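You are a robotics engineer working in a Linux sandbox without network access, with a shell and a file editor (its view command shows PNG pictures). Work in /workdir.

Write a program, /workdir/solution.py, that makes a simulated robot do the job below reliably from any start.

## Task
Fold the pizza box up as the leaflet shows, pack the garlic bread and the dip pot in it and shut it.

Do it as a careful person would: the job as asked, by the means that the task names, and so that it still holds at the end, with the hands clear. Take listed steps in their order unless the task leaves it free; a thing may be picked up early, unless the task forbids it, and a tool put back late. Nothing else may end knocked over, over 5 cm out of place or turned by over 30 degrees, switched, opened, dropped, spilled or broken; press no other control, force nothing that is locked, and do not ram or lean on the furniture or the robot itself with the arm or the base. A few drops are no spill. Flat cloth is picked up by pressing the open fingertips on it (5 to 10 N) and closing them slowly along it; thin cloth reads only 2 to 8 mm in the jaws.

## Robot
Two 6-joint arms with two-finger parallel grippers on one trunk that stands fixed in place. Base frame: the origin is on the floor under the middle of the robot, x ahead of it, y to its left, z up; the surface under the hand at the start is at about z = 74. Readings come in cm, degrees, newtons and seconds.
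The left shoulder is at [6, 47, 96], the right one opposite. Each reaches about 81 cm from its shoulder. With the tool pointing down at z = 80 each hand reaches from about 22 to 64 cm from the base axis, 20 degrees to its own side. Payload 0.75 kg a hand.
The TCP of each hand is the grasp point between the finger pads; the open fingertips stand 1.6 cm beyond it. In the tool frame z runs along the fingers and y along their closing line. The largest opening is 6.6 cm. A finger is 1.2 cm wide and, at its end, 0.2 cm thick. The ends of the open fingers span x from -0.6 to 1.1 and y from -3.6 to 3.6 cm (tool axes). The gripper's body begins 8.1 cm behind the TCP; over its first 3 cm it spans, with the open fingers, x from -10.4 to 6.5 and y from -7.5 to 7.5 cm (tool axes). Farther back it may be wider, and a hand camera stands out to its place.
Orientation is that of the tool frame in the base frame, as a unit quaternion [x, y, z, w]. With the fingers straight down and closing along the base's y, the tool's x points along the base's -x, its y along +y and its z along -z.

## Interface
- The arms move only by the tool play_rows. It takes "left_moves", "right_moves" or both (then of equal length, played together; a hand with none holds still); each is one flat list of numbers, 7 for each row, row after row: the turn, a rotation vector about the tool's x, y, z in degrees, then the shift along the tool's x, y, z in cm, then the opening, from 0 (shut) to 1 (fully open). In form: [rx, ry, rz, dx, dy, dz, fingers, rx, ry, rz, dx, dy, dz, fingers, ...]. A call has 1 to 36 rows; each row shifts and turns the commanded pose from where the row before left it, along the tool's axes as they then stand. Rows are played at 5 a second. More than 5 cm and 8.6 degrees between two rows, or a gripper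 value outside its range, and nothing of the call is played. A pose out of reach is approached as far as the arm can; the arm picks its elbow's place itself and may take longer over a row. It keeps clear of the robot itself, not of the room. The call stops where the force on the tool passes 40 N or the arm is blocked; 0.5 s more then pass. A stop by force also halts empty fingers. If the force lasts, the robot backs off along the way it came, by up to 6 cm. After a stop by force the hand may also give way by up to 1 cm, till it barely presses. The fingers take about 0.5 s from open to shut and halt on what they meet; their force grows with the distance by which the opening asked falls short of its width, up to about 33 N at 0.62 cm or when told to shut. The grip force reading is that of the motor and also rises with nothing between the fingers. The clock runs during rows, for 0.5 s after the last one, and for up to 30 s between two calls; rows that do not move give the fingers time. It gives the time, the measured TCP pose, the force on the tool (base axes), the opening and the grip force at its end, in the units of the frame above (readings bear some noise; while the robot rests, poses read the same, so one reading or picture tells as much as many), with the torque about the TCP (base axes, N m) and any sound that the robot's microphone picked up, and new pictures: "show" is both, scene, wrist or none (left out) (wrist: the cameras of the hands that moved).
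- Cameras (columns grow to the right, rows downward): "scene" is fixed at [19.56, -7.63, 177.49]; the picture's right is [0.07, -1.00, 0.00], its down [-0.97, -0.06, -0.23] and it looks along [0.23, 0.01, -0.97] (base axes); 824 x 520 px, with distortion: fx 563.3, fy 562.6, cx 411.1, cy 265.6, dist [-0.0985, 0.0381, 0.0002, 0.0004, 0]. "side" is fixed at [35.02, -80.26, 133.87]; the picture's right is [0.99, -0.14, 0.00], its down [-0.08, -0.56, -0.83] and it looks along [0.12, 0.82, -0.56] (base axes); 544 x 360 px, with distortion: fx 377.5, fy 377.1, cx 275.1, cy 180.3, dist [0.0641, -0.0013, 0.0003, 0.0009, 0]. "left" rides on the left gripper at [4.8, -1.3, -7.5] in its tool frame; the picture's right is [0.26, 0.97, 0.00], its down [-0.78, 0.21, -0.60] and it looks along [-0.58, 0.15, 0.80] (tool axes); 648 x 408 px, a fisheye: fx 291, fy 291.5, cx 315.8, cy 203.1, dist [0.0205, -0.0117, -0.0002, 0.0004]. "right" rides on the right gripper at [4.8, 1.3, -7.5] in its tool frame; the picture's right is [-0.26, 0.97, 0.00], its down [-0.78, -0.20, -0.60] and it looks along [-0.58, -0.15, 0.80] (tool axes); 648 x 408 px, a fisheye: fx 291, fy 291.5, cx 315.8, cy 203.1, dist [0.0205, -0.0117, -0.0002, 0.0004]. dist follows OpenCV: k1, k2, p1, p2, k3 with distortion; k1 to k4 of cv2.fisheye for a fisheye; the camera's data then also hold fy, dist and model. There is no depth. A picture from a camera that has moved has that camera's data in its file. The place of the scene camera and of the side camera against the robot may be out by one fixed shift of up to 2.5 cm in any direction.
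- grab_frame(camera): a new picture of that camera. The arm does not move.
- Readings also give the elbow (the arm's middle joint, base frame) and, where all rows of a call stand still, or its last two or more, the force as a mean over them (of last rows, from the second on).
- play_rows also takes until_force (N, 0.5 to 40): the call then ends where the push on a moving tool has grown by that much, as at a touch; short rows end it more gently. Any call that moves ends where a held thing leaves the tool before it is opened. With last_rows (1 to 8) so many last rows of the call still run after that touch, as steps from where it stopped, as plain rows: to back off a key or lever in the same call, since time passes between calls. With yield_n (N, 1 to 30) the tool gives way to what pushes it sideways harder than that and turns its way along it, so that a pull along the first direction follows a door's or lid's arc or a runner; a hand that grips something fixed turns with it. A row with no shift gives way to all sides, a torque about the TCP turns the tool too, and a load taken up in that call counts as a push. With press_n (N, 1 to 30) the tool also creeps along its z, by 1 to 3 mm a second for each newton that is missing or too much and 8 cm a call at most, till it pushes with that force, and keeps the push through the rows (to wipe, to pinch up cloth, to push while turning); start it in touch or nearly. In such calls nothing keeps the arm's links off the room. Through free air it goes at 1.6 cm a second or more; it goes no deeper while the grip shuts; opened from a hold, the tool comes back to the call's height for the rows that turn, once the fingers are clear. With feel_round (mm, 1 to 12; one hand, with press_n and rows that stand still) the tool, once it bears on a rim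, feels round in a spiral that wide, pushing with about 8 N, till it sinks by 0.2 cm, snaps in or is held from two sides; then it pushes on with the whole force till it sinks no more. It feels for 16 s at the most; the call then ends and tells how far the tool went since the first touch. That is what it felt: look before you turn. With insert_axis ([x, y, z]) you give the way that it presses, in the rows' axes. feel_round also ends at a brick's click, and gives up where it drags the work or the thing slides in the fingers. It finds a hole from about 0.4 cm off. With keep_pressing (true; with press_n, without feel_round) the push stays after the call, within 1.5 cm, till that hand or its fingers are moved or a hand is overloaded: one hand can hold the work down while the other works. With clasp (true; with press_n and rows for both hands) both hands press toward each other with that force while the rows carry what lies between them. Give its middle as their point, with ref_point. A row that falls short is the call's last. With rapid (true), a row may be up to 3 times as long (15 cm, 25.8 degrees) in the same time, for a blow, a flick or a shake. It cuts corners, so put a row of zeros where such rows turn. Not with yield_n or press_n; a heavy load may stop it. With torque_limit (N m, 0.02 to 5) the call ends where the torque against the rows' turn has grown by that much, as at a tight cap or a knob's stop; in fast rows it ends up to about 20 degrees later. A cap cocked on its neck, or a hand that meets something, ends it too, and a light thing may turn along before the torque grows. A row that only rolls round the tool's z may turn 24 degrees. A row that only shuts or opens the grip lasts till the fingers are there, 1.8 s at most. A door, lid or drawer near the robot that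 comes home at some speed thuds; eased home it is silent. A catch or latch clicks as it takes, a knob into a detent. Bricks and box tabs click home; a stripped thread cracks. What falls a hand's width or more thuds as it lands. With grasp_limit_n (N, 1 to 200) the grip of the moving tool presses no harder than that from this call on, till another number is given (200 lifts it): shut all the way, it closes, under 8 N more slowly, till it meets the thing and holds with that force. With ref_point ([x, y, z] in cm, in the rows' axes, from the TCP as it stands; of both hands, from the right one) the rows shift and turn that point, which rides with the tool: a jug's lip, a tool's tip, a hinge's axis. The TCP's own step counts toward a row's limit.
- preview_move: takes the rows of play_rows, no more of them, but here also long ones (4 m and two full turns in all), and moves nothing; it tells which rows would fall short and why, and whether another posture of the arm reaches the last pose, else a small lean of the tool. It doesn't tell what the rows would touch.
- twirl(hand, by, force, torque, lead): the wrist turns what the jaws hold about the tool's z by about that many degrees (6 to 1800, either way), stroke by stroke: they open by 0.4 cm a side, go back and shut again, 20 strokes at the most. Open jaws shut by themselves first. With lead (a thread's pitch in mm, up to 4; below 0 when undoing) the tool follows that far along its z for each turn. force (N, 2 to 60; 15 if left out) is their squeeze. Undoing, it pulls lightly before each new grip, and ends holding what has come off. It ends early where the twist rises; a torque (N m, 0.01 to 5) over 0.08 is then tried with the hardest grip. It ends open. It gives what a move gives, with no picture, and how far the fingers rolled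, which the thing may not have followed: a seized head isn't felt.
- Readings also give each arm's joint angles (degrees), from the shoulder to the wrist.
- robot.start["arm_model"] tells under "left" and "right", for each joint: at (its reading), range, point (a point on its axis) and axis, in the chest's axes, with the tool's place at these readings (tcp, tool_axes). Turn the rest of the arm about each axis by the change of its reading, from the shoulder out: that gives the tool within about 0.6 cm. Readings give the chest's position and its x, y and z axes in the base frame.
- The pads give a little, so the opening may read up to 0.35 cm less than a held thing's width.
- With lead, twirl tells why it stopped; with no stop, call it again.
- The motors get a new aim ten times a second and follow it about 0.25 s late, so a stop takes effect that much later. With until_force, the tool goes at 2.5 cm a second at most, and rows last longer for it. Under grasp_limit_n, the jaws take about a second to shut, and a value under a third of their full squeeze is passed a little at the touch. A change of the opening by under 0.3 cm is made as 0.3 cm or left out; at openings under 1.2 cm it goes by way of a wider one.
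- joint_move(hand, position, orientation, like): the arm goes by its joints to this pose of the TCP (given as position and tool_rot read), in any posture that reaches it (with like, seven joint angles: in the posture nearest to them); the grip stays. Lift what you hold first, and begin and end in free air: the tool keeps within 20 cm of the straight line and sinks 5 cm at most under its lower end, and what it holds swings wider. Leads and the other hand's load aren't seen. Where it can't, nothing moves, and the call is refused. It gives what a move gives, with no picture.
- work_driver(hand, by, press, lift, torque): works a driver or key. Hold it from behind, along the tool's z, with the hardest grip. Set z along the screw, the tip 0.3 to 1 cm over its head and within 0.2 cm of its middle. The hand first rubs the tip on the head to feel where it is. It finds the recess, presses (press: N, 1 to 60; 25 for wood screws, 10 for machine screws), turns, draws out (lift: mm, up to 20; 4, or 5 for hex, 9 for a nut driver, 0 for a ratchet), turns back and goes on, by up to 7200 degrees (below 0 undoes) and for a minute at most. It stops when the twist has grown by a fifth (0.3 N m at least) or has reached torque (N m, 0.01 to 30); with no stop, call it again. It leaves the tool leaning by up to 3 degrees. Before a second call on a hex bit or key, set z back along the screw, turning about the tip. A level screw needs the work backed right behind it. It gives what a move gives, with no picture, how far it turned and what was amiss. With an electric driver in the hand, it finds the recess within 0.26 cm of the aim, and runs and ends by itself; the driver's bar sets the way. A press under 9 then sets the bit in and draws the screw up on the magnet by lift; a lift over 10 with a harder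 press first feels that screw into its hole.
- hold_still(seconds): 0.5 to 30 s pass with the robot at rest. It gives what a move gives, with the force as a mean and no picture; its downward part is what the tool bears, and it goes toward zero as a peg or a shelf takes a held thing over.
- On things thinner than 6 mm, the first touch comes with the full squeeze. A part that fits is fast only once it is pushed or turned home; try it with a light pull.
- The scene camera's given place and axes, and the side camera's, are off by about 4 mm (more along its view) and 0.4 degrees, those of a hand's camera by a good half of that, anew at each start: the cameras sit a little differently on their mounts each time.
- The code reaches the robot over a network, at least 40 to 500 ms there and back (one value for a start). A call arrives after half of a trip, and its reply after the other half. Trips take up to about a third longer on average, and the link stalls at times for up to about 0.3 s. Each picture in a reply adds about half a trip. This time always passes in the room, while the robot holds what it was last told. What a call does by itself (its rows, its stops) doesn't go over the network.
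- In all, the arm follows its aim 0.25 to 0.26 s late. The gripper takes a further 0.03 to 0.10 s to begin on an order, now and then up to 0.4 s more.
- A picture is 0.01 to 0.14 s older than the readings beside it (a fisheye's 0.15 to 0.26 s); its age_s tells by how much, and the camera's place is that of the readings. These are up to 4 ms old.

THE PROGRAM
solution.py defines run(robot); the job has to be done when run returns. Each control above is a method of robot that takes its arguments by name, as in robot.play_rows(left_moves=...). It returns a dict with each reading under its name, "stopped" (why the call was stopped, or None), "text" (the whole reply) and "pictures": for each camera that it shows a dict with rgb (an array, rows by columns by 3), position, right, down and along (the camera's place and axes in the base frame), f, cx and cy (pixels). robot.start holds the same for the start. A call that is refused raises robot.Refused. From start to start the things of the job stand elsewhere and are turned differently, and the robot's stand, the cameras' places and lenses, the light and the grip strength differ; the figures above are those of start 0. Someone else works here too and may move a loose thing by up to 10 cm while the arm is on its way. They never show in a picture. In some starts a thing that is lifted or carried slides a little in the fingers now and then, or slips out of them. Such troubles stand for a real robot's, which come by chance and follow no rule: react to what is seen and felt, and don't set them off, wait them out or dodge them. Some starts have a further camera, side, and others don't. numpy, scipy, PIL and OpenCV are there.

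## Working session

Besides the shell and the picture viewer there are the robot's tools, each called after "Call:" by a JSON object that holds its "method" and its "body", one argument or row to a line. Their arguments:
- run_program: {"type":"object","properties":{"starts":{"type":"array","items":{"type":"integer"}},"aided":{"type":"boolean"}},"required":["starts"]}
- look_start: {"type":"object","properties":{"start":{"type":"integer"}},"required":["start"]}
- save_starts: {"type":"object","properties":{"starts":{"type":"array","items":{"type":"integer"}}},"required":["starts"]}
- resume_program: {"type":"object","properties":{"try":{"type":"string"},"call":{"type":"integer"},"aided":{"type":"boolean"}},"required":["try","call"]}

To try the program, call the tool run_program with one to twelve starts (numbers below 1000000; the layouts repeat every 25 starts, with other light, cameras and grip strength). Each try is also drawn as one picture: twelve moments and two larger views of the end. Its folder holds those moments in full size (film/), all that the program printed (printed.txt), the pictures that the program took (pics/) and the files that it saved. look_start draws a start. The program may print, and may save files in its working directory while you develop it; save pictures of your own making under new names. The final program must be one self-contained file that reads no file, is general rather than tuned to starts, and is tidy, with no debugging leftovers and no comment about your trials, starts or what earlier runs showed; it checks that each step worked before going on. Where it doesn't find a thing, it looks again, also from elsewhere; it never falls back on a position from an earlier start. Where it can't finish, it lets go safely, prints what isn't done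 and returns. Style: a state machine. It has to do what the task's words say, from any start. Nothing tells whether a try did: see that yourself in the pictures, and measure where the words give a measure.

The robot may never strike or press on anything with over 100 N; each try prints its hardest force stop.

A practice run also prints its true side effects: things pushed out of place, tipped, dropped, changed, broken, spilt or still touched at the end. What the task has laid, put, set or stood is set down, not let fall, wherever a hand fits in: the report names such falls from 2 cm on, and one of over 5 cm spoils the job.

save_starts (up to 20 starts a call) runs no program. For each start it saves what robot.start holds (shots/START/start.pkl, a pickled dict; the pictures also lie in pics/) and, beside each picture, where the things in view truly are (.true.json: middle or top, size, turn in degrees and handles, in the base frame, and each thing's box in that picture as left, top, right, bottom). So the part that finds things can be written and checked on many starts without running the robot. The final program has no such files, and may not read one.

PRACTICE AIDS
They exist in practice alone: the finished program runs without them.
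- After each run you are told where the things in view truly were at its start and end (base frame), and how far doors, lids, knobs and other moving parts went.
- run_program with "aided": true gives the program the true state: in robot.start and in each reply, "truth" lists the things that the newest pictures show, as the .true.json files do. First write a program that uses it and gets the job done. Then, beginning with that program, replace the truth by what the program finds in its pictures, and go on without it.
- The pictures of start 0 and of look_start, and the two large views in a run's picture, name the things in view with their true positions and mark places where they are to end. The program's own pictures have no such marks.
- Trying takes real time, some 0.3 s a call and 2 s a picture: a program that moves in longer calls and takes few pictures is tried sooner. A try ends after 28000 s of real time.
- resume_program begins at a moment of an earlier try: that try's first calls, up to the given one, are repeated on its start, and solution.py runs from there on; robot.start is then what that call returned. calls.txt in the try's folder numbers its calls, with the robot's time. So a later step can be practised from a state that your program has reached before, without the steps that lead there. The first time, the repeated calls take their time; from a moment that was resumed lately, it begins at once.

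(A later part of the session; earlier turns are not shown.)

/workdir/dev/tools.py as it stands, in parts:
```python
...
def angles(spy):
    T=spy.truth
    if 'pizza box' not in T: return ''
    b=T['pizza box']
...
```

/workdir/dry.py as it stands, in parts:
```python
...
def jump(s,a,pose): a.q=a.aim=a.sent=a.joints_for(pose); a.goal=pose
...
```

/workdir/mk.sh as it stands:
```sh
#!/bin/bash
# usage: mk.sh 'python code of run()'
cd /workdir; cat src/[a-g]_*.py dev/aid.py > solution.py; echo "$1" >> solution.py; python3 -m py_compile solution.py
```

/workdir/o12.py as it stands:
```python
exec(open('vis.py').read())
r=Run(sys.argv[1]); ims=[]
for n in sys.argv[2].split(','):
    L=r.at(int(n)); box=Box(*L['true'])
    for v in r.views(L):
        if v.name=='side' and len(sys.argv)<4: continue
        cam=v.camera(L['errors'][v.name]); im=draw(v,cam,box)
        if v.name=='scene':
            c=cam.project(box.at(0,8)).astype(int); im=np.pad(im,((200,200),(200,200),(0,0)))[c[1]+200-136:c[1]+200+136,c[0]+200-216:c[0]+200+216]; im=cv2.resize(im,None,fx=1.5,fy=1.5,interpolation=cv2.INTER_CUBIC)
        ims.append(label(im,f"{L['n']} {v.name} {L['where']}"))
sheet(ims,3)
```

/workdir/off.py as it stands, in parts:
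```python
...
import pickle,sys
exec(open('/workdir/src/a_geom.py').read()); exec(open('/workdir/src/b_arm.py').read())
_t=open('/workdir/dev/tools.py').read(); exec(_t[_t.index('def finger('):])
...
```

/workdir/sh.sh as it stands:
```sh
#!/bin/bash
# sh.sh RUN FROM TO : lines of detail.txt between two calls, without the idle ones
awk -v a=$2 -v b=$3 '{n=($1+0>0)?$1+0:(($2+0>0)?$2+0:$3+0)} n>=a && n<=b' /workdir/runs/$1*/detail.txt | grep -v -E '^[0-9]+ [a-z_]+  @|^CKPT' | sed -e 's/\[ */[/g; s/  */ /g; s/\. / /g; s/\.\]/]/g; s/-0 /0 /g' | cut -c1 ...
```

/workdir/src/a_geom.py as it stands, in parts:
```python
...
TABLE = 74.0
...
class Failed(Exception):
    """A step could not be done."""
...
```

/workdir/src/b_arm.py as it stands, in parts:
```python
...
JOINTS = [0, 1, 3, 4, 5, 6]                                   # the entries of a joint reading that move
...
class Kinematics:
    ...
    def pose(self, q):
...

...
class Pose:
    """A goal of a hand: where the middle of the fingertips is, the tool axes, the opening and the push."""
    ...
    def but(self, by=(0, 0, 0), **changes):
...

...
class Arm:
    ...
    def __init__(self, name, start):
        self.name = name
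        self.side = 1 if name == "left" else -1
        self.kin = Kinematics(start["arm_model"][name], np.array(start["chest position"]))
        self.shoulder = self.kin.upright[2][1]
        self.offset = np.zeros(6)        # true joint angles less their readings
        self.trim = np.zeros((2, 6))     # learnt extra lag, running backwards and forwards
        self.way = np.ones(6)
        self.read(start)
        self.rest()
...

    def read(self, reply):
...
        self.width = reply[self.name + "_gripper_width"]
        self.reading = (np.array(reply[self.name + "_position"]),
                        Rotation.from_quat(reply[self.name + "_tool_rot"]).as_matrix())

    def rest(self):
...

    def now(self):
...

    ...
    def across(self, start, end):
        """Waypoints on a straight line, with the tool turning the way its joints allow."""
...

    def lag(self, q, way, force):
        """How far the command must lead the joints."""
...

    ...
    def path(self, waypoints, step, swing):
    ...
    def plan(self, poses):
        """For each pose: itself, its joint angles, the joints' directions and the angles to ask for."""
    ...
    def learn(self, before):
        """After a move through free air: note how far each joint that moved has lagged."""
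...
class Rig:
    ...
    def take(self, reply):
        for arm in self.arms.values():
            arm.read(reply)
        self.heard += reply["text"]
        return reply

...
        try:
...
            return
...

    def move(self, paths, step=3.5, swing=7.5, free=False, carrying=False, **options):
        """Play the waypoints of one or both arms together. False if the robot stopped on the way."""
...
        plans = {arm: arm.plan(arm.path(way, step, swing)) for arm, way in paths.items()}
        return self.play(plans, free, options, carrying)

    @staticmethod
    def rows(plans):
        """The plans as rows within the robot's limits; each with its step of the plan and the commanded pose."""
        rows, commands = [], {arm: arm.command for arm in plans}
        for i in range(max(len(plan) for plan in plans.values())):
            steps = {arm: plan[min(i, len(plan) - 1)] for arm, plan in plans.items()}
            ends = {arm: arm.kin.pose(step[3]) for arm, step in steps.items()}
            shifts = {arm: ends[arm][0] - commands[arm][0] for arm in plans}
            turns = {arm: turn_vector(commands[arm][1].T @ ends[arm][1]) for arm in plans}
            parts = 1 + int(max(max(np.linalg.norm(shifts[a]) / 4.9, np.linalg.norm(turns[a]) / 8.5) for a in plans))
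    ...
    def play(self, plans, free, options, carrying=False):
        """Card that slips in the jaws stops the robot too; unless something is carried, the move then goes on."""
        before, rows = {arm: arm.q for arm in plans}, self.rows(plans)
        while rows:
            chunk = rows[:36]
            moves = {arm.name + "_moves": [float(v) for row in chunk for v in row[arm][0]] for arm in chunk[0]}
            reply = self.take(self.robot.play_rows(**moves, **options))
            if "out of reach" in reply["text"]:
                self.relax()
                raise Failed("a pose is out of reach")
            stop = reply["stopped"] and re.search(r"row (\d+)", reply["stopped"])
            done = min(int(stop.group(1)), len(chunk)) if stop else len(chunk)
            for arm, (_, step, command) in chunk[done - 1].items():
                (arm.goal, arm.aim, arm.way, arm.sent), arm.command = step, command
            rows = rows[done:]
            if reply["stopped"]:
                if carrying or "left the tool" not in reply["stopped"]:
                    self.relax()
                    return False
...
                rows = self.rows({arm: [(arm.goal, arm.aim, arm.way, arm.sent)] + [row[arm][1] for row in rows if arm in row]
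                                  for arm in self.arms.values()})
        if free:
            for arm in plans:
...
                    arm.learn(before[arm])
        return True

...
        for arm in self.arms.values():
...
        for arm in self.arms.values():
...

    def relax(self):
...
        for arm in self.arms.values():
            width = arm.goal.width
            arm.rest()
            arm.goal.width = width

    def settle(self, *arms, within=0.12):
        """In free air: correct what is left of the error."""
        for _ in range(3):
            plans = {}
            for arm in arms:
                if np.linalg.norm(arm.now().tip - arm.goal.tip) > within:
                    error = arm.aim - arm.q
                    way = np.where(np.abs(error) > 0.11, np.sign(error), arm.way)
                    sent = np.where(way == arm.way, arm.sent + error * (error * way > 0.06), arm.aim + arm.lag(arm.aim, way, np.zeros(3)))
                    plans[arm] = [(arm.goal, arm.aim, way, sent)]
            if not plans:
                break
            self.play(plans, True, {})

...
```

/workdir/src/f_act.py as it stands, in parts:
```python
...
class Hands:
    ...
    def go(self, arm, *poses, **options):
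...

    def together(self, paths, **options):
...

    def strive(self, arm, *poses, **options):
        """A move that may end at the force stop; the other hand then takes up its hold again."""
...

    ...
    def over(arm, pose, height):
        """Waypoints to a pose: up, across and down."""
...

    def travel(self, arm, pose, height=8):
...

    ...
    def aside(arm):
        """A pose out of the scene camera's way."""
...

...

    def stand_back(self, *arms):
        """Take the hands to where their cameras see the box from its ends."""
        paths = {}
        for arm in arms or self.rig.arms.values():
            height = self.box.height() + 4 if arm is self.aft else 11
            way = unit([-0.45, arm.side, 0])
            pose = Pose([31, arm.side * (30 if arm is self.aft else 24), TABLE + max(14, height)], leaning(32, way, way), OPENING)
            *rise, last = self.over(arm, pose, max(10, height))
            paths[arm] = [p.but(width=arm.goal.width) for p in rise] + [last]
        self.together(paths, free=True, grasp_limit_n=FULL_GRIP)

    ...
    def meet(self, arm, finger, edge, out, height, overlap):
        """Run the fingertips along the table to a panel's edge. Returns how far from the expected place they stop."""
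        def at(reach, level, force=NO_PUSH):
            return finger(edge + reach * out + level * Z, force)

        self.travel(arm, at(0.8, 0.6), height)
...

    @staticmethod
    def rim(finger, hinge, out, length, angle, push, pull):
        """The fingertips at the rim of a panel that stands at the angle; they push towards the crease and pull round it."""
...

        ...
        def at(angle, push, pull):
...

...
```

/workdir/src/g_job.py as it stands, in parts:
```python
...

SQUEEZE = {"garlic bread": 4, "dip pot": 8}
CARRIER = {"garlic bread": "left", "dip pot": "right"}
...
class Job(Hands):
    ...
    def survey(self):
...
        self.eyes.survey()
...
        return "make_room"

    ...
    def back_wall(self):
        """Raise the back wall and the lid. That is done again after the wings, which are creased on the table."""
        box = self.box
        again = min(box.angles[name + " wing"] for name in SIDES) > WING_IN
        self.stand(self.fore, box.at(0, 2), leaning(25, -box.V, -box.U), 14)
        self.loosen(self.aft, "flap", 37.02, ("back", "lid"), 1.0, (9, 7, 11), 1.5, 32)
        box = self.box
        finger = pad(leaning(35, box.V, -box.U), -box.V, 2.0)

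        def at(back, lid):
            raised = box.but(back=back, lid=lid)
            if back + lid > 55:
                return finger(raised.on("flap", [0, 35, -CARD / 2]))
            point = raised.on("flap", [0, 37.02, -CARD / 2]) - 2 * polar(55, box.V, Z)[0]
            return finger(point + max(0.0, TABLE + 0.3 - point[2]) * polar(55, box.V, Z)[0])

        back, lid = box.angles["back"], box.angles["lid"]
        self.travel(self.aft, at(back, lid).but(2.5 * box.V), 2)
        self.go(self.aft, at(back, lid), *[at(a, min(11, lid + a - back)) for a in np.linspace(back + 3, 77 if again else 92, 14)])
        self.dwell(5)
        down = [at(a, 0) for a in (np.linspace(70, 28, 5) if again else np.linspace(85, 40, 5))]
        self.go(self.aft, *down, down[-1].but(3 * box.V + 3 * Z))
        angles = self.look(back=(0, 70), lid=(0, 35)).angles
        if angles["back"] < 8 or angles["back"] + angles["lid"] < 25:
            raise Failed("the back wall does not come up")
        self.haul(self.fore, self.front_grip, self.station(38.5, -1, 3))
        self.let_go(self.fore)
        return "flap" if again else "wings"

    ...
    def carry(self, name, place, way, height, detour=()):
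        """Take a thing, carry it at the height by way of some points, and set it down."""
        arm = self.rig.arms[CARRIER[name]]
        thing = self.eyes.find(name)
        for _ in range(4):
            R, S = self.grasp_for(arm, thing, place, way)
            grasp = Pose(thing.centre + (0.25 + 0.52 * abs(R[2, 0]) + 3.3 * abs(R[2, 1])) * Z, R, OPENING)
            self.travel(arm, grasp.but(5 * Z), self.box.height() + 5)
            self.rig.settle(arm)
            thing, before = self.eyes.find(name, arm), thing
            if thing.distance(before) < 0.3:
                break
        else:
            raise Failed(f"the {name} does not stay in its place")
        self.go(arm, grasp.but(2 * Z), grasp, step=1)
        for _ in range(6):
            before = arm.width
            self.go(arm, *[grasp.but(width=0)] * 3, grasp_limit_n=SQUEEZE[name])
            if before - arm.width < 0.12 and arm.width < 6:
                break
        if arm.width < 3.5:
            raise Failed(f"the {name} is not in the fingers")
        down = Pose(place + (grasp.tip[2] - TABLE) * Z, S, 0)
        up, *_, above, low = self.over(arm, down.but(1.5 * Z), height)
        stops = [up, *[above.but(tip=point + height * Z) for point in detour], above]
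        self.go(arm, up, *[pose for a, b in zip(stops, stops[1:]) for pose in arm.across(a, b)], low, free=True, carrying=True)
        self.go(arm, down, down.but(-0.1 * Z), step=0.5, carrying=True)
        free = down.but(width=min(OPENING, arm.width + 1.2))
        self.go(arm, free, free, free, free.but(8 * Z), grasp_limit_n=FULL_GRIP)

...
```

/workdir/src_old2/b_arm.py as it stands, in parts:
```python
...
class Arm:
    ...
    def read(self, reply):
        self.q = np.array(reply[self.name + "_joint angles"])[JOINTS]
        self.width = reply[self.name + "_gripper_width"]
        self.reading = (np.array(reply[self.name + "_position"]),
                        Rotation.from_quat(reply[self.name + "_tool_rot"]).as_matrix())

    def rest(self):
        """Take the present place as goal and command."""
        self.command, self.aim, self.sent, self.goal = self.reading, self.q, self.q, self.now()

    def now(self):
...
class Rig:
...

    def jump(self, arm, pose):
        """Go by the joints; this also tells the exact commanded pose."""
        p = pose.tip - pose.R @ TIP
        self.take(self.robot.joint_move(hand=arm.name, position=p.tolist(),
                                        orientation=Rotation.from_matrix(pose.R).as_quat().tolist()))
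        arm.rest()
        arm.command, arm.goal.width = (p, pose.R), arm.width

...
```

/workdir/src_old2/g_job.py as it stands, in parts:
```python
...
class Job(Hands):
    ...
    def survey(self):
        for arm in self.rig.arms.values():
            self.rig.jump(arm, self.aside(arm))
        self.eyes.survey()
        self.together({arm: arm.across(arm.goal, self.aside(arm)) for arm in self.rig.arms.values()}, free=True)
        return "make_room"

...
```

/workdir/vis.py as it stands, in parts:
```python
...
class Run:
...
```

```bash
cd /workdir && python3 - <<'E'
p='src/b_arm.py'; s=open(p).read()
s=s.replace('''        self.q = np.array(reply[self.name + "_joint angles"])[JOINTS]
''','''        self.joints = reply[self.name + "_joint angles"]
        self.q = np.array(self.joints)[JOINTS]
''')
s=s.replace('''        self.read(start)
        self.rest()
''','''        self.read(start)
        self.rest()
        self.command, self.adrift = self.reading, True
''')
s=s.replace('''        """Take the present place as goal and command."""
        self.command, self.aim, self.sent, self.goal = self.reading, self.q, self.q, self.now()
''','''        """Take the present place as the goal."""
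        self.aim, self.sent, self.goal = self.q, self.q, self.now()
''')
old=s[s.index('    def jump(self'):s.index('    def move(self')]
new='''    def pin(self, arm):
        """Rows count from the commanded pose, which no reading tells. A move by the joints on the spot sets it."""
        p, R = arm.kin.pose(arm.q + arm.lag(arm.q, np.zeros(6), np.zeros(3)))
        try:
            reply = self.take(self.robot.joint_move(hand=arm.name, position=p.tolist(), like=list(arm.joints),
                                                    orientation=Rotation.from_matrix(R).as_quat().tolist()))
        except self.robot.Refused:
            return
        arm.command, arm.adrift = (arm.reading, True) if reply["stopped"] else ((p, R), False)

'''
s=s.replace(old,new)
s=s.replace('''        plans = {arm: arm.plan(arm.path(way, step, swing)) for arm, way in paths.items()}
''','''        for arm in paths:
            if free and arm.adrift:
                self.pin(arm)
        plans = {arm: arm.plan(arm.path(way, step, swing)) for arm, way in paths.items()}
''')
s=s.replace('''                for arm in self.arms.values():
                    arm.command = arm.reading
                rows = self.rows(''','''                self.pin_both()
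                rows = self.rows(''')
s=s.replace('''            for arm in plans:
                arm.learn(before[arm])''','''            for arm in plans:
                if not arm.adrift:
                    arm.learn(before[arm])''')
old=s[s.index('    def relax(self'):s.index('    def settle(self')]
new='''    def pin_both(self):
        """A stop leaves both arms commanded to about where they are."""
        for arm in self.arms.values():
            arm.command, arm.adrift = arm.reading, True
        for arm in self.arms.values():
            self.pin(arm)

    def relax(self):
        """Give up the goals of both arms."""
        self.pin_both()
        for arm in self.arms.values():
            width = arm.goal.width
            arm.rest()
            arm.goal.width = width

'''
s=s.replace(old,new)
open(p,'w').write(s)
p='src/g_job.py'; s=open(p).read()
s=s.replace('''        for arm in self.rig.arms.values():
            self.rig.jump(arm, self.aside(arm))
        self.eyes.survey()
        self.together({arm: arm.across(arm.goal, self.aside(arm)) for arm in self.rig.arms.values()}, free=True)
''','''        self.step_aside()
        self.eyes.survey()
        self.step_aside()
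''')
open(p,'w').write(s)
p='src/f_act.py'; s=open(p).read()
s=s.replace('''    def stand_back(self, *arms):''','''    def step_aside(self):
        self.together({arm: self.over(arm, self.aside(arm), 20) for arm in self.rig.arms.values()}, free=True)

    def stand_back(self, *arms):''')
old=s[s.index('        self.travel(arm, at(0.8, 0.6), height)'):s.index('    @staticmethod\n    def rim(')]
new='''        self.travel(arm, at(0.8, 0.6), height)
        self.strive(arm, at(0.8, 0), at(0.8, -0.1, -2.5 * Z), step=0.35)
        floor = np.clip((arm.now().tip - at(0.8, 0).tip)[2], -0.3, 0.2)
        self.strive(arm, at(0.6, floor, -3 * Z), at(0.3, floor, -3 * Z - out), at(0, floor, -3 * Z - 2 * out),
                    at(-overlap / 2, floor, -3 * Z - (2 + 10 * overlap) * out), step=0.35)
        return np.clip((arm.now().tip - at(0, 0).tip) @ out, -0.2, 0.35) * out + floor * Z

'''
s=s.replace(old,new)
open(p,'w').write(s)
E
grep -n "jump\|joint_move" dry.py dev/aid.py src/*.py; sed -n 1,60p dry.py | cut -c1-200 | head -70
```

```text
dry.py:26:def jump(s,a,pose): a.q=a.aim=a.sent=a.joints_for(pose); a.goal=pose
dry.py:27:Rig.press=lambda *a:True; Rig.settle=lambda *a,**k:None; Rig.play=play; Rig.jump=jump; Hands.dwell=lambda s,t:None
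src/b_arm.py:190:            reply = self.take(self.robot.joint_move(hand=arm.name, position=p.tolist(), like=list(arm.joints),
"""dry.py START [v]: kinematic dry run of the whole job with an idealised box."""
import sys,os,pickle,glob,json,numpy as np,collections
os.makedirs('/tmp/dry',exist_ok=True); os.chdir('/tmp/dry'); sys.path.insert(0,'/workdir'); import common
for f in sorted(glob.glob('/workdir/src/[a-g]_*.py'))+['/workdir/dev/clear.py']: exec(compile(open(f).read(),f,'exec'))
V='v' in sys.argv; seen=set()
def play(s,plans,free,options,carrying=False):
    f=sys._getframe(1); names=[]
    while f.f_code.co_name!='run':
        if f.f_code.co_name not in('move','go','together'): names.append(f"{f.f_code.co_name}:{f.f_lineno}")
        f=f.f_back
    out=[]
    for a,plan in plans.items():
        Q=np.array([a.aim]+[r[1] for r in plan]); d=[a.posture(r[0])[1] for r in plan]
        o=[x for x in s.arms.values() if x is not a][0]
        gap=min(dist(cloud(r[0]),(plans[o][min(i,len(plans[o])-1)][0] if o in plans else o.goal)) for i,r in list(enumerate(plan))[::-3])
        c=np.concatenate([cloud(r[0]) for r in plan[::-2]]); low=c[c[:,2]<85]
        bad=max(d)>55.5 or min(d)<18 or Q[1:,4].min()<19 or Q[1:,4].max()>106 or gap<1.5 or (len(low) and low[:,0].min()<18.5) or np.abs(np.diff(Q,axis=0)).max()>28 or c[:,2].min()<75
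        if bad or V: out.append(f"{a.name[0]} d{min(d):.0f}-{max(d):.0f} p{Q[1:,4].min():.0f}-{Q[1:,4].max():.0f} r{Q[1:,5].min():.0f}..{Q[1:,5].max():.0f} dq{np.abs(np.diff(Q,axis=0)).max():.0f} gap{
        a.goal,a.aim,a.way,a.sent=plan[-1]; a.q=a.aim; a.width=a.goal.width or 4.8
    for a,plan in plans.items():
        if 'carry' not in str(names) and hasattr(EYES[0],'things'):
            g=min(dist(t.outline()+2*Z,r[0]) for t in EYES[0].things.values() for r in plan[::-2])
            if g<3: out.append(f'{a.name} THING {g:.1f}')
    if out: print('  ','<'.join(names[:3]),*out)
    s.heard+='click'; return True
def jump(s,a,pose): a.q=a.aim=a.sent=a.joints_for(pose); a.goal=pose
Rig.press=lambda *a:True; Rig.settle=lambda *a,**k:None; Rig.play=play; Rig.jump=jump; Hands.dwell=lambda s,t:None
class Fake(Eyes):
    def survey(s):
        b=T['pizza box']; s.box=Box([*b['centre'][:2],(b['yaw']+90)%360-90]); s.things={n:Thing(n,[*T[n]['centre'][:2],TABLE],T[n]['yaw']) for n in SIZES}
    def look(s,ranges):
        s.box=Box(s.box.place,s.box.angles|s.next); s.next={}; return s.box
    next={}
    def find(s,name,arm=None): return s.things[name]
def after(name,f):
    g=getattr(Job,name)
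    def h(s,*a,**k):
        r=g(s,*a,**k); s.eyes.next={**s.eyes.next,**(f(s,*a) or {})}; return r
    setattr(Job,name,h)
def which(s,out): return 'far side' if out@s.box.U>.9 else 'near side' if out@s.box.U<-.9 else 'front' if out@s.box.V<0 else 'lid'
after('pry',lambda s,arm,f,h,out,*a:{which(s,out):10})
after('sweep',lambda s,arm,f,h,out,L,*a:{which(s,out)[:-4]+'wing':99} if L<4.5 else {which(s,out):90,which(s,out)[:-4]+'front ear':-30,which(s,out)[:-4]+'back ear':-30} if 'side' in which(s,out) else 
after('bend_top',lambda s:{'top':34,'front':0}); after('raise_front',lambda s:{'front':50}); after('work_tabs_home',lambda s:{'front':90,'top':88,'inner':92})
after('fork_wing',lambda s,n:{n+' wing':48}); after('stand',lambda s,arm,p,R,f=0,*a:{'back':4,'lid':0} if f==8 else {}); after('tuck',lambda s:{'back':90,'lid':90,'flap':88}); after('lower_lid',lambda
def ear(s,n,e,u): s.eyes.box=s.box.but(**{f'{n} {e} ear':84})
after('fold_ear',ear); after('fork',lambda s,arm,at,a,upto,*r:{'flap':58} if upto==116 else {})
def slid(s,p): s.eyes.box=Box(p-[0,0,.2*(p[2]-s.box.place[2])]); s.eyes.expect=lambda *a:s.eyes.__dict__.pop('expect')
after('slide',slid)
def carried(s,name,place,way,h,*a): s.eyes.things[name]=Thing(name,place,np.degrees(np.arctan2(way[1],way[0])))
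after('carry',carried); _l=Job.loosen
def loosen(s,arm,panel,*a):
    _l(s,arm,panel,*a)
    if panel=='flap': s.eyes.next={'back':34 if s.box.angles['far wing']<80 else 21,'lid':8}
Job.loosen=loosen
def rec(s): raise SystemExit
Job.recover=rec
for i in [int(x) for x in sys.argv[1].split(',')]:
    T=common.truth(i); print('START',i)
    if any(n not in T for n in SIZES): continue
    class R: start=common.start(i)
```

```bash
cd /workdir && sed -i 's/^def jump(s,a,pose).*$//; s/Rig.jump=jump;/Rig.pin=lambda s,a:None;/' dry.py && ./mk.sh 'def run(robot):
 global PICS; PICS=False
 fresh(robot).run()'; python3 dry.py 10 2>&1 | head -5
```

```text
START 10
   carry:406<h:38<make_room:32 r d41-53 p19-31 r-51..5 dq8 gap87.4 xmin46 zmin78
   carry:407<h:38<make_room:32 r d41-41 p17-18 r-57..-53 dq2 gap104.8 xmin46 zmin76
   carry:409<h:38<make_room:32 r d41-41 p17-26 r-57..-34 dq9 gap103.7 xmin46 zmin76
   travel:84<haul:200<fold_ear:116 r d26-35 p15-27 r-67..150 dq9 gap34.8 xmin19 zmin79
```

Call:
{"method": "run_program", "body": {
  "starts": [10,11,12],
  "aided": true
}}

```text
start 10: the program ran to its end; ended at 967 s after 356 calls; force stops 0; side effects: none; picture: runs/111_start10/film.png
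truly, at the start (base frame, cm): pizza box middle [45.2, -4.9, 74.1], turned 16.0 degrees; garlic bread middle [56.1, 48.4, 75.2], turned -78.0 degrees; pizza box inside top [45.2, -4.8, 74.3], turned 16.0 degrees; dip pot middle [67.2, -26.5, 75.1], turned -53.0 degrees; pizza box left lid wing middle [28.4, 15.3, 74.1], turned to 0.0 degrees (shut 90.0, open 0.0); pizza box lid middle [38.7, 17.9, 74.1], turned to 0.0 degrees (shut 90.0, open 0.0); pizza box left back ear middle [30.8, 3.5, 74.1], turned to 0.0 degrees (shut 90.0, open 0.0); pizza box back wall middle [41.9, 6.7, 74.1], turned to -0.0 degrees (shut 90.0, open 0.0); pizza box lid flap middle [35.7, 28.6, 74.1], turned to 0.0 degrees (shut 90.0, open 0.0); pizza box right lid wing middle [48.9, 21.1, 74.1], turned to 0.0 degrees (shut 90.0, open 0.0); pizza box right back ear middle [53.1, 9.8, 74.1], turned to 0.0 degrees (shut 90.0, open 0.0); pizza box left side middle [34.0, -8.1, 74.1], turned to 0.0 degrees (shut 90.0, open 0.0); pizza box right side middle [56.4, -1.8, 74.1], turned to 0.0 degrees (shut 90.0, open 0.0)
truly, at the end (base frame, cm): pizza box middle [37.6, -0.4, 74.1], turned 1.0 degrees; garlic bread middle [35.0, 0.5, 75.5], turned -89.0 degrees; pizza box inside top [37.6, -0.3, 74.3], turned 1.0 degrees; dip pot middle [40.9, -3.9, 75.4], turned 32.0 degrees; pizza box wall top middle [37.7, -9.8, 79.0], turned to 91.4 degrees (shut 90.0, open 0.0); pizza box left front ear middle [31.5, -9.9, 76.6], turned to 89.6 degrees (shut 90.0, open 0.0); pizza box front wall middle [37.7, -10.1, 76.6], turned to 89.4 degrees (shut 90.0, open 0.0); pizza box inner wall middle [37.7, -9.4, 76.6], turned to 87.8 degrees (shut 90.0, open 0.0); pizza box lid flap middle [37.7, -9.0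, 76.4], turned to 85.3 degrees (shut 90.0, open 0.0); pizza box right front ear middle [43.9, -9.7, 76.6], turned to 89.6 degrees (shut 90.0, open 0.0); pizza box left back ear middle [31.1, 8.8, 76.6], turned to 89.5 degrees (shut 90.0, open 0.0); pizza box back wall middle [37.5, 9.3, 76.6], turned to 87.6 degrees (shut 90.0, open 0.0); pizza box left side middle [28.4, -0.6, 76.6], turned to 89.6 degrees (shut 90.0, open 0.0); pizza box left lid wing middle [29.2, -0.1, 76.8], turned to 100.0 degrees (shut 90.0, open 0.0); pizza box lid middle [37.6, 0.3, 78.7], turned to 94.4 degrees (shut 90.0, open 0.0); pizza box right back ear middle [43.9, 9.0, 76.6], turned to 89.5 degrees (shut 90.0, open 0.0)
truly, parts that move: pizza box left lid wing turns from 90 (shut) to 0 (open) degrees: 0 at the start, 0 to 171.7 on the way, 100 at the end; pizza box lid turns from 90 (shut) to 0 (open) degrees: 0 at the start, -0.1 to 94.5 on the way, 94.4 at the end; pizza box left back ear turns from 90 (shut) to 0 (open) degrees: 0 at the start, -27.9 to 148.8 on the way, 89.5 at the end; pizza box back wall turns from 90 (shut) to 0 (open) degrees: -0 at the start, -1.2 to 90.5 on the way, 87.6 at the end; pizza box lid flap turns from 90 (shut) to 0 (open) degrees: 0 at the start, 0 to 110 on the way, 85.3 at the end; pizza box right lid wing turns from 90 (shut) to 0 (open) degrees: 0 at the start, 0 to 172 on the way, 101 at the end; pizza box right back ear turns from 90 (shut) to 0 (open) degrees: 0 at the start, -74.1 to 150.6 on the way, 89.5 at the end; pizza box left side turns from 90 (shut) to 0 (open) degrees: 0 at the start, 0 to 147.2 on the way, 89.6 at the end
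position 38 42,-8,-8 41,-9,-15 40,-8,-15 40,-8,-16 | 
sides 47 p3 p12 S p0 p0 p0 p0 S | ns=86 nfe=-13 nbe=-9 fs=92 ffe=-40 fbe=-40
ears 97 F F F F | nfe=86 nbe=87 ffe=81 fbe=89
hook 141 p1 p8 S | front=9 top=69
front_wall 173  | front=90 top=82 inner=97 ffe=90
back_wall 200 p1 p2 | back=37
wings 219 F F | back=0 nw=45 fw=40
crease_wings 242 S S | top=90 inner=89 nw=101 fw=102
back_wall 270  | back=19
back_wall: the back wall does not come up
back_wall 282  | 
flap 293 F | flap=58
pack 303  | 
shut 325  | back=88 lid=94 flap=85

start 11: the program ran to its end; ended at 901 s after 362 calls; force stops 0; side effects: garlic bread was dropped, not set down; garlic bread was let fall 5 cm into its place; picture: runs/111_start11/film.png
truly, at the start (base frame, cm): pizza box middle [46.8, 3.8, 74.1], turned 158.0 degrees; garlic bread middle [38.9, 40.5, 75.2], turned -121.0 degrees; pizza box inside top [46.7, 3.7, 74.3], turned 158.0 degrees; dip pot middle [54.4, -34.0, 75.1], turned -36.0 degrees; pizza box right lid wing middle [27.9, -14.4, 74.1], turned to 0.0 degrees (shut 90.0, open 0.0); pizza box lid middle [37.8, -18.1, 74.1], turned to 0.0 degrees (shut 90.0, open 0.0); pizza box right front ear middle [40.7, 19.5, 74.1], turned to -0.0 degrees (shut 90.0, open 0.0); pizza box right back ear middle [31.5, -3.0, 74.1], turned to 0.0 degrees (shut 90.0, open 0.0); pizza box back wall middle [42.2, -7.4, 74.1], turned to -0.0 degrees (shut 90.0, open 0.0); pizza box right side middle [36.0, 8.2, 74.1], turned to 0.0 degrees (shut 90.0, open 0.0); pizza box lid flap middle [33.6, -28.5, 74.1], turned to 0.0 degrees (shut 90.0, open 0.0); pizza box left lid wing middle [47.5, -22.5, 74.1], turned to 0.0 degrees (shut 90.0, open 0.0); pizza box front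 wall middle [51.4, 15.1, 74.1], turned to -0.0 degrees (shut 90.0, open 0.0); pizza box wall top middle [52.4, 17.6, 74.1], turned to -0.0 degrees (shut 90.0, open 0.0); pizza box left back ear middle [53.0, -11.7, 74.1], turned to 0.0 degrees (shut 90.0, open 0.0); pizza box inner wall middle [53.5, 20.2, 74.1], turned to 0.0 degrees (shut 90.0, open 0.0)
truly, at the end (base frame, cm): pizza box middle [38.3, 1.6, 74.1], turned 177.0 degrees; garlic bread middle [45.3, 26.1, 75.2], turned 159.0 degrees; pizza box inside top [38.3, 1.4, 74.3], turned 177.0 degrees; dip pot middle [41.4, -2.1, 75.4], turned 57.0 degrees; pizza box lid flap middle [36.9, -30.3, 83.8], turned to 58.2 degrees (shut 90.0, open 0.0); pizza box right lid wing middle [29.0, -20.6, 80.5], turned to 101.2 degrees (shut 90.0, open 0.0); pizza box lid middle [37.3, -21.3, 78.6], turned to 5.4 degrees (shut 90.0, open 0.0); pizza box right front ear middle [32.5, 11.2, 76.6], turned to 89.6 degrees (shut 90.0, open 0.0); pizza box wall top middle [38.8, 11.0, 79.0], turned to 93.1 degrees (shut 90.0, open 0.0); pizza box front wall middle [38.8, 11.3, 76.6], turned to 89.4 degrees (shut 90.0, open 0.0); pizza box left lid wing middle [45.6, -21.4, 80.5], turned to 101.8 degrees (shut 90.0, open 0.0); pizza box inner wall middle [38.7, 10.6, 76.6], turned to 86.1 degrees (shut 90.0, open 0.0); pizza box left front ear middle [44.9, 10.7, 76.6], turned to 89.6 degrees (shut 90.0, open 0.0); pizza box right side middle [29.2, 2.0, 76.6], turned to 89.5 degrees (shut 90.0, open 0.0); pizza box back wall middle [37.8, -10.4, 74.8], turned to 15.0 degrees (shut 90.0, open 0.0); pizza box right back ear middle [31.5, -7.5, 76.6], turned to 88.0 degrees (shut 90.0, open 0.0)
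truly, parts that move: pizza box right lid wing turns from 90 (shut) to 0 (open) degrees: 0 at the start, 0 to 172 on the way, 101.2 at the end; pizza box lid turns from 90 (shut) to 0 (open) degrees: 0 at the start, -0.7 to 24.4 on the way, 5.4 at the end; pizza box right front ear turns from 90 (shut) to 0 (open) degrees: -0 at the start, -37.7 to 147.6 on the way, 89.6 at the end; pizza box right back ear turns from 90 (shut) to 0 (open) degrees: 0 at the start, -33.8 to 150.8 on the way, 88 at the end; pizza box back wall turns from 90 (shut) to 0 (open) degrees: -0 at the start, -1.6 to 83 on the way, 15 at the end; pizza box right side turns from 90 (shut) to 0 (open) degrees: 0 at the start, 0 to 148.9 on the way, 89.5 at the end; pizza box lid flap turns from 90 (shut) to 0 (open) degrees: 0 at the start, 0 to 105.6 on the way, 58.2 at the end; pizza box left lid wing turns from 90 (shut) to 0 (open) degrees: 0 at the start, 0 to 172 on the way, 101.8 at the end
make_room: the robot stopped
position 55 43,7,182 41,8,195 40,8,196 | 
sides 62 p4 p12 S p0 p0 S | ns=87 nfe=-18 nbe=-7 fs=92 ffe=-40 fbe=-40
ears 100 F F F F | nfe=87 nbe=88 ffe=84 fbe=90
hook 144 p7 S | front=9 top=72
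front_wall 172  | front=89 top=84 inner=95 ffe=90
back_wall 203 p4 | back=25 lid=6
wings 218 F F | back=0 nw=49 fw=40
crease_wings 247 S S | top=92 inner=87 nw=101 fw=102
back_wall 275  | back=20
flap 286 F | flap=58
pack 296  | 
pack: the garlic bread does not lie in the box
pack 325  | 
pack: the garlic bread does not lie in the box
pack 345  | 
pack: the garlic bread does not lie in the box

start 12: the program ran to its end; ended at 882 s after 333 calls; force stops 0; side effects: none; picture: runs/111_start12/film.png
truly, at the start (base frame, cm): pizza box middle [38.7, 10.7, 74.1], turned 167.0 degrees; garlic bread middle [61.0, 38.2, 75.2], turned 97.0 degrees; pizza box inside top [38.7, 10.5, 74.3], turned 167.0 degrees; dip pot middle [40.5, -35.7, 75.1], turned -162.0 degrees; pizza box right lid wing middle [22.8, -10.3, 74.1], turned to 0.0 degrees (shut 90.0, open 0.0); pizza box right back ear middle [24.6, 1.6, 74.1], turned to 0.0 degrees (shut 90.0, open 0.0); pizza box back wall middle [35.9, -1.1, 74.1], turned to -0.0 degrees (shut 90.0, open 0.0); pizza box lid middle [33.2, -12.4, 74.1], turned to 0.0 degrees (shut 90.0, open 0.0); pizza box right front ear middle [30.2, 25.2, 74.1], turned to -0.0 degrees (shut 90.0, open 0.0); pizza box front wall middle [41.5, 22.5, 74.1], turned to -0.0 degrees (shut 90.0, open 0.0); pizza box wall top middle [42.1, 25.2, 74.1], turned to -0.0 degrees (shut 90.0, open 0.0); pizza box inner wall middle [42.8, 27.8, 74.1], turned to 0.0 degrees (shut 90.0, open 0.0); pizza box right side middle [27.4, 13.3, 74.1], turned to 0.0 degrees (shut 90.0, open 0.0); pizza box lid flap middle [30.7, -23.3, 74.1], turned to 0.0 degrees (shut 90.0, open 0.0); pizza box left lid wing middle [43.5, -15.2, 74.1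], turned to 0.0 degrees (shut 90.0, open 0.0); pizza box left back ear middle [47.2, -3.8, 74.1], turned to 0.0 degrees (shut 90.0, open 0.0)
truly, at the end (base frame, cm): pizza box middle [37.3, 1.0, 74.1], turned 177.0 degrees; garlic bread middle [34.6, 0.9, 75.5], turned 86.0 degrees; pizza box inside top [37.3, 0.9, 74.3], turned 177.0 degrees; dip pot middle [40.3, -3.0, 75.4], turned -124.0 degrees; pizza box right front ear middle [31.6, 10.7, 76.6], turned to 89.6 degrees (shut 90.0, open 0.0); pizza box wall top middle [37.8, 10.4, 79.0], turned to 92.1 degrees (shut 90.0, open 0.0); pizza box front wall middle [37.8, 10.7, 76.6], turned to 89.4 degrees (shut 90.0, open 0.0); pizza box inner wall middle [37.8, 10.0, 76.6], turned to 87.2 degrees (shut 90.0, open 0.0); pizza box lid flap middle [37.8, 9.5, 76.4], turned to 85.1 degrees (shut 90.0, open 0.0); pizza box left front ear middle [44.0, 10.0, 76.6], turned to 89.6 degrees (shut 90.0, open 0.0); pizza box back wall middle [36.7, -8.7, 76.6], turned to 87.6 degrees (shut 90.0, open 0.0); pizza box right back ear middle [30.3, -7.9, 76.6], turned to 89.4 degrees (shut 90.0, open 0.0); pizza box right side middle [28.1, 1.6, 76.6], turned to 89.6 degrees (shut 90.0, open 0.0); pizza box right lid wing middle [28.9, 1.1, 76.8], turned to 100.6 degrees (shut 90.0, open 0.0); pizza box lid middle [37.2, 0.3, 78.7], turned to 94.4 degrees (shut 90.0, open 0.0); pizza box left back ear middle [43.1, -8.7, 76.6], turned to 89.5 degrees (shut 90.0, open 0.0)
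truly, parts that move: pizza box right lid wing turns from 90 (shut) to 0 (open) degrees: 0 at the start, 0 to 172 on the way, 100.6 at the end; pizza box right back ear turns from 90 (shut) to 0 (open) degrees: 0 at the start, -27.9 to 148.7 on the way, 89.4 at the end; pizza box back wall turns from 90 (shut) to 0 (open) degrees: -0 at the start, -1.3 to 90.5 on the way, 87.6 at the end; pizza box lid turns from 90 (shut) to 0 (open) degrees: 0 at the start, -0.5 to 94.4 on the way, 94.4 at the end; pizza box right front ear turns from 90 (shut) to 0 (open) degrees: -0 at the start, -30.3 to 144.9 on the way, 89.6 at the end; pizza box front wall turns from 90 (shut) to 0 (open) degrees: -0 at the start, -0.1 to 90.8 on the way, 89.4 at the end; pizza box wall top turns from 90 (shut) to 0 (open) degrees: -0 at the start, -0.5 to 121 on the way, 92.1 at the end; pizza box inner wall turns from 90 (shut) to 0 (open) degrees: 0 at the start, -0.2 to 105.1 on the way, 87.2 at the end
position 45 39,8,184 39,8,193 39,8,196 | 
sides 52 p2 p12 S p0 p0 S | ns=86 nfe=-14 nbe=-10 fs=91 ffe=-36 fbe=-36
ears 92 F F F F | nfe=85 nbe=87 ffe=85 fbe=90
hook 136 p9 S | front=10 top=70
front_wall 165  | front=90 top=83 inner=96
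back_wall 194 p4 | back=30
wings 209 F F | back=0 nw=53 fw=46
crease_wings 232 S S | top=91 inner=88 nw=101 fw=102
back_wall 260  | back=19 lid=5
back_wall: the back wall does not come up
back_wall 272  | 
flap 283 F | flap=56
pack 290  | 
shut 312  | back=88 lid=94 flap=85
```

```bash
cd /workdir && ./sh.sh 111_start11 18 54 | cut -c1-150; echo; ./sh.sh 111_start11 296 362| cut -c1-150; python3 - <<'E'
exec(open('vis.py').read())
r=Run('111_start11')
for L in r.looks:
    if L['kind']=='find' and L['name']=='garlic bread': t=L['truth']['garlic bread']; print(L['n'],L['where'],t['centre'],t['yaw'],t['foot_top_z'])
E
```

```text
24 carry l[-0.1 -0.1 0 ] F14 d34p33 @47.0,3.6,158
25 carry l[-0.3 -0.1 -0.1] F13 d34p33 w5.4 @47.0,3.6,158
26 carry l[-0.3 -0.1 -0.1] F12 d34p33 w5.4 @47.0,3.6,158
 STOP 27 stopped in row 5 (left hand): the held thing left the tool; the commanded pose is now the measured one
32 recover l[0 0 0] F3 d39p45 w2.5 @47.0,3.6,158
33 recover l[0 -0.1 0 ] F9 d40p55 w2.5 r[-0.1 0.1 -0.2] F9 d38p89 @47.0,3.6,158
38 carry l[0.1 -0.1 0.1] F6 d35p34 @47.0,3.6,158
39 carry l[-0.2 -0.2 -0.1] F7 d34p34 w4.7 @47.0,3.6,158
40 carry l[-0.1 -0.2 -0.1] F9 d34p34 w4.5 @47.0,3.6,158
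41 carry l[-0.1 -0.2 -0.1] F10 d34p34 w4.5 @47.0,3.6,158
43 carry l[-0.3 0.1 0.1] F21 d51p58 w4.5 @47.0,3.6,158
44 carry l[0 -0.1 -0.1] F8 d52p68 w5.8 @47.0,3.6,158
49 carry r[0 0 -0] F6 d51p56 @47.0,3.6,158
50 carry r[0 0 -0.2] F6 d50p55 w4.7 @47.0,3.6,158
51 carry r[0 0 -0.2] F7 d50p55 w4.7 @47.0,3.6,158
53 carry r[-0.2 0.2 -0.1] F11 d51p57 w4.7 @47.0,3.6,158
54 carry r[0.2 0.3 -0.1] F10 d52p67 w5.9 @47.0,3.6,158

301 carry r[-0.1 0.2 -0.1] F7 d45p30 @38.3,1.6,178
302 carry r[-0.1 0 -0.2] F8 d45p30 w4.7 @38.3,1.6,178
303 carry r[-0.2 0 -0.2] F6 d45p30 w4.7 @38.3,1.6,178
305 carry r[-0.2 0.1 -0.1] F5 d52p43 w4.7 @38.3,1.6,178
306 carry r[-0.2 -0.1 -0.2] F9 d52p51 w5.8 @38.3,1.6,178
310 carry l[-0.1 -0.1 0 ] F9 d47p41 @38.3,1.6,178
311 carry l[-0.1 0 0 ] F10 d47p41 w6.2 @38.3,1.6,178
312 carry l[-0.1 0 0 ] F11 d47p41 w6.2 @38.3,1.6,178
313 carry l[-0.1 0 0 ] F10 d47p41 w6.2 @38.3,1.6,178
314 carry l[-0.1 0 0 ] F10 d47p41 w6.2 @38.3,1.6,178
315 carry l[-0.1 0 0 ] F9 d47p41 w6.2 @38.3,1.6,178
316 carry l[-0.1 0 0 ] F10 d47p41 w6.2 @38.3,1.6,178
318 carry l[-0.3 -0.2 0 ] F18 d51p51 w0.0 @38.3,1.6,178
319 carry l[-0.2 0 0.1] F9 d52p60 w1.2 @38.5,1.5,177
323 recover l[0 0.1 0.1] F11 d26p27 r[0 0 0] F14 d25p37 @38.5,1.5,178
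324 recover l[-0.1 0.1 -0.2] F10 d26p39 r[0.1 0 -0.1] F11 d26p50 @38.5,1.5,178
330 carry l[0 -0.2 0.1] F8 d47p41 @38.5,1.5,178
331 carry l[-0.1 -0.3 0 ] F10 d47p40 w6.1 @38.5,1.5,178
332 carry l[-0.1 -0.3 0 ] F10 d47p40 w6.1 @38.5,1.5,178
333 carry l[0 -0.3 0 ] F10 d47p40 w6.1 @38.5,1.5,178
334 carry l[0 -0.3 0 ] F11 d47p40 w6.1 @38.5,1.5,178
335 carry l[0 -0.3 0 ] F10 d47p40 w6.1 @38.5,1.5,178
336 carry l[0 -0.3 0 ] F9 d47p40 w6.1 @38.5,1.5,178
338 carry l[-0.1 0 0 ] F6 d52p51 w0.0 @38.5,1.5,178
339 carry l[-0.3 -0.1 -0.2] F9 d52p60 w1.2 @38.5,1.5,178
343 recover l[0 -0.1 -0.1] F11 d26p27 r[0 0 -0] F3 d25p36 @38.5,1.5,178
344 recover l[-0.2 0 -0.3] F10 d26p39 r[0 -0.1 0.1] F10 d26p50 @38.5,1.5,178
347 carry l[-0.2 0 0 ] F10 d47p41 @38.5,1.5,178
348 carry l[-0.1 -0.1 0 ] F10 d47p41 w6.1 @38.5,1.5,178
349 carry l[-0.1 -0.1 0 ] F11 d47p41 w6.1 @38.5,1.5,178
350 carry l[-0.1 -0.1 0.1] F10 d47p41 w6.0 @38.5,1.5,178
351 carry l[-0.1 -0.1 0.1] F10 d47p41 w6.0 @38.5,1.5,178
352 carry l[-0.1 -0.1 0.1] F10 d47p41 w6.0 @38.5,1.5,178
353 carry l[-0.1 -0.1 0.1] F10 d47p41 w5.8 @38.5,1.5,178
355 carry l[0 -0.1 0 ] F9 d52p50 w0.0 @38.5,1.4,177
356 carry l[-0.2 -0.1 -0.3] F8 d52p60 w1.2 @38.5,1.4,177
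360 recover l[0 0 0] F14 d26p26 r[-0.1 -0.1 0 ] F7 d25p36 @38.5,1.4,177
361 recover l[-0.2 0 -0.4] F10 d26p38 r[0 -0.1 -0.1] F10 d26p50 @38.5,1.4,177
21 make_room [38.9, 40.5, 75.2] -121.0 [74.0, 76.4]
21 carry [38.9, 40.5, 75.2] -121.0 [74.0, 76.4]
23 carry [38.9, 40.5, 75.2] -121.0 [74.0, 76.4]
34 make_room [39.6, 40.9, 75.2] -125.0 [74.0, 76.4]
34 carry [39.6, 40.9, 75.2] -125.0 [74.0, 76.4]
37 carry [39.6, 40.9, 75.2] -125.0 [74.0, 76.4]
307 packed [56.6, 49.0, 75.2] 180.0 [74.0, 76.4]
307 carry [56.6, 49.0, 75.2] 180.0 [74.0, 76.4]
309 carry [56.6, 49.0, 75.2] 180.0 [74.0, 76.4]
320 packed [56.6, 48.9, 75.2] 180.0 [74.0, 76.4]
325 packed [56.6, 48.9, 75.2] 180.0 [74.0, 76.4]
325 carry [56.6, 48.9, 75.2] 180.0 [74.0, 76.4]
329 carry [56.6, 48.9, 75.2] 180.0 [74.0, 76.4]
340 packed [56.6, 48.9, 75.2] 180.0 [74.0, 76.4]
345 packed [56.6, 48.9, 75.2] 180.0 [74.0, 76.4]
345 carry [56.6, 48.9, 75.2] 180.0 [74.0, 76.4]
346 carry [56.6, 48.9, 75.2] 180.0 [74.0, 76.4]
357 packed [45.3, 26.1, 75.2] 159.0 [74.0, 76.4]
```

```bash
cd /workdir && python3 - <<'E'
p='src/g_job.py'; s=open(p).read()
s=s.replace('if angles["back"] < 8 or angles["back"] + angles["lid"] < 25:','if angles["back"] < 5 or angles["back"] + angles["lid"] < 16:')
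old=s[s.index('        self.go(arm, grasp.but(2 * Z), grasp, step=1)'):s.index('        down = Pose(place + (grasp.tip[2] - TABLE) * Z, S, 0)')]
new='''        self.go(arm, grasp.but(2 * Z), grasp, step=1)
        for _ in range(7):
            before = arm.width
            self.go(arm, *[grasp.but(width=0)] * 4, grasp_limit_n=SQUEEZE[name])
            if before - arm.width < 0.12:
                if arm.width < HELD[1]:
                    break
                grasp = grasp.but(0.2 * Z)    # fingers that rub on the table do not close
        if not HELD[0] < arm.width < HELD[1]:
            raise Failed(f"the {name} is not in the fingers")
'''
s=s.replace(old,new).replace('SQUEEZE = {"garlic bread": 4, "dip pot": 8}','SQUEEZE = {"garlic bread": 4.5, "dip pot": 8}\nHELD = (3.8, 5.25)')
s=s.replace('(0.25 + 0.52 * abs(R[2, 0])','(0.35 + 0.52 * abs(R[2, 0])')
open(p,'w').write(s)
E
python3 - <<'E'
exec(open('vis.py').read())
r=Run('109_start9')
print([ (L['n'],L['where']) for L in r.looks if L['kind']=='look'])
print({r_:[s[1] for s in Run(r_).looks[5]['shots']] for r_ in ('107_start2','107_start5','107_start6','109_start7','109_start9','109_start10')})
E
```

```text
[(53, 'slide_to'), (59, 'slide_to'), (65, 'slide_to'), (70, 'slide_to'), (77, 'fold_side'), (85, 'fold_side'), (96, 'fold_side'), (100, 'slide_to'), (107, 'fold_side'), (117, 'fold_side'), (127, 'fold_side'), (137, 'fold_side'), (148, 'fold_side'), (155, 'fold_ear'), (167, 'fold_ear'), (174, 'fold_ear'), (186, 'fold_ear'), (193, 'fold_ear'), (205, 'fold_ear'), (212, 'fold_ear'), (224, 'fold_ear'), (232, 'hook'), (239, 'loosen'), (247, 'loosen'), (255, 'loosen'), (264, 'bend_top'), (274, 'hook'), (282, 'hook'), (289, 'front_wall'), (298, 'front_wall'), (326, 'front_wall'), (333, 'loosen'), (341, 'loosen'),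 (349, 'back_wall'), (357, 'wings'), (364, 'wings'), (374, 'wings'), (378, 'wings'), (389, 'wings'), (398, 'wings'), (409, 'crease_wings'), (418, 'crease_wings'), (429, 'crease_wings'), (438, 'crease_wings'), (449, 'loosen'), (457, 'back_wall'), (466, 'flap'), (476, 'flap'), (480, 'pack'), (498, 'pack'), (517, 'lower_lid'), (528, 'tuck'), (538, 'tuck'), (550, 'shut')]
{'107_start2': ['scene'], '107_start5': ['scene'], '107_start6': ['scene'], '109_start7': ['scene'], '109_start9': ['scene'], '109_start10': ['scene']}
```

```bash
cd /workdir && python3 o12.py 109_start9 85,155,298 && python3 - <<'E'
exec(open('vis.py').read())
for n in ('107_start2','107_start5','107_start6','109_start7','109_start9','109_start10'):
    r=Run(n); print(n,[s[1] for s in r.looks[-1]['shots']],len(r.looks))
E
```

```text
107_start2 ['scene', 'right', 'left', 'side'] 72
107_start5 ['scene', 'right', 'left', 'side'] 68
107_start6 ['scene', 'right', 'left', 'side'] 51
109_start7 ['scene', 'right', 'left', 'side'] 79
109_start9 ['scene', 'right', 'left', 'side'] 69
109_start10 ['scene', 'right', 'left', 'side'] 121
```

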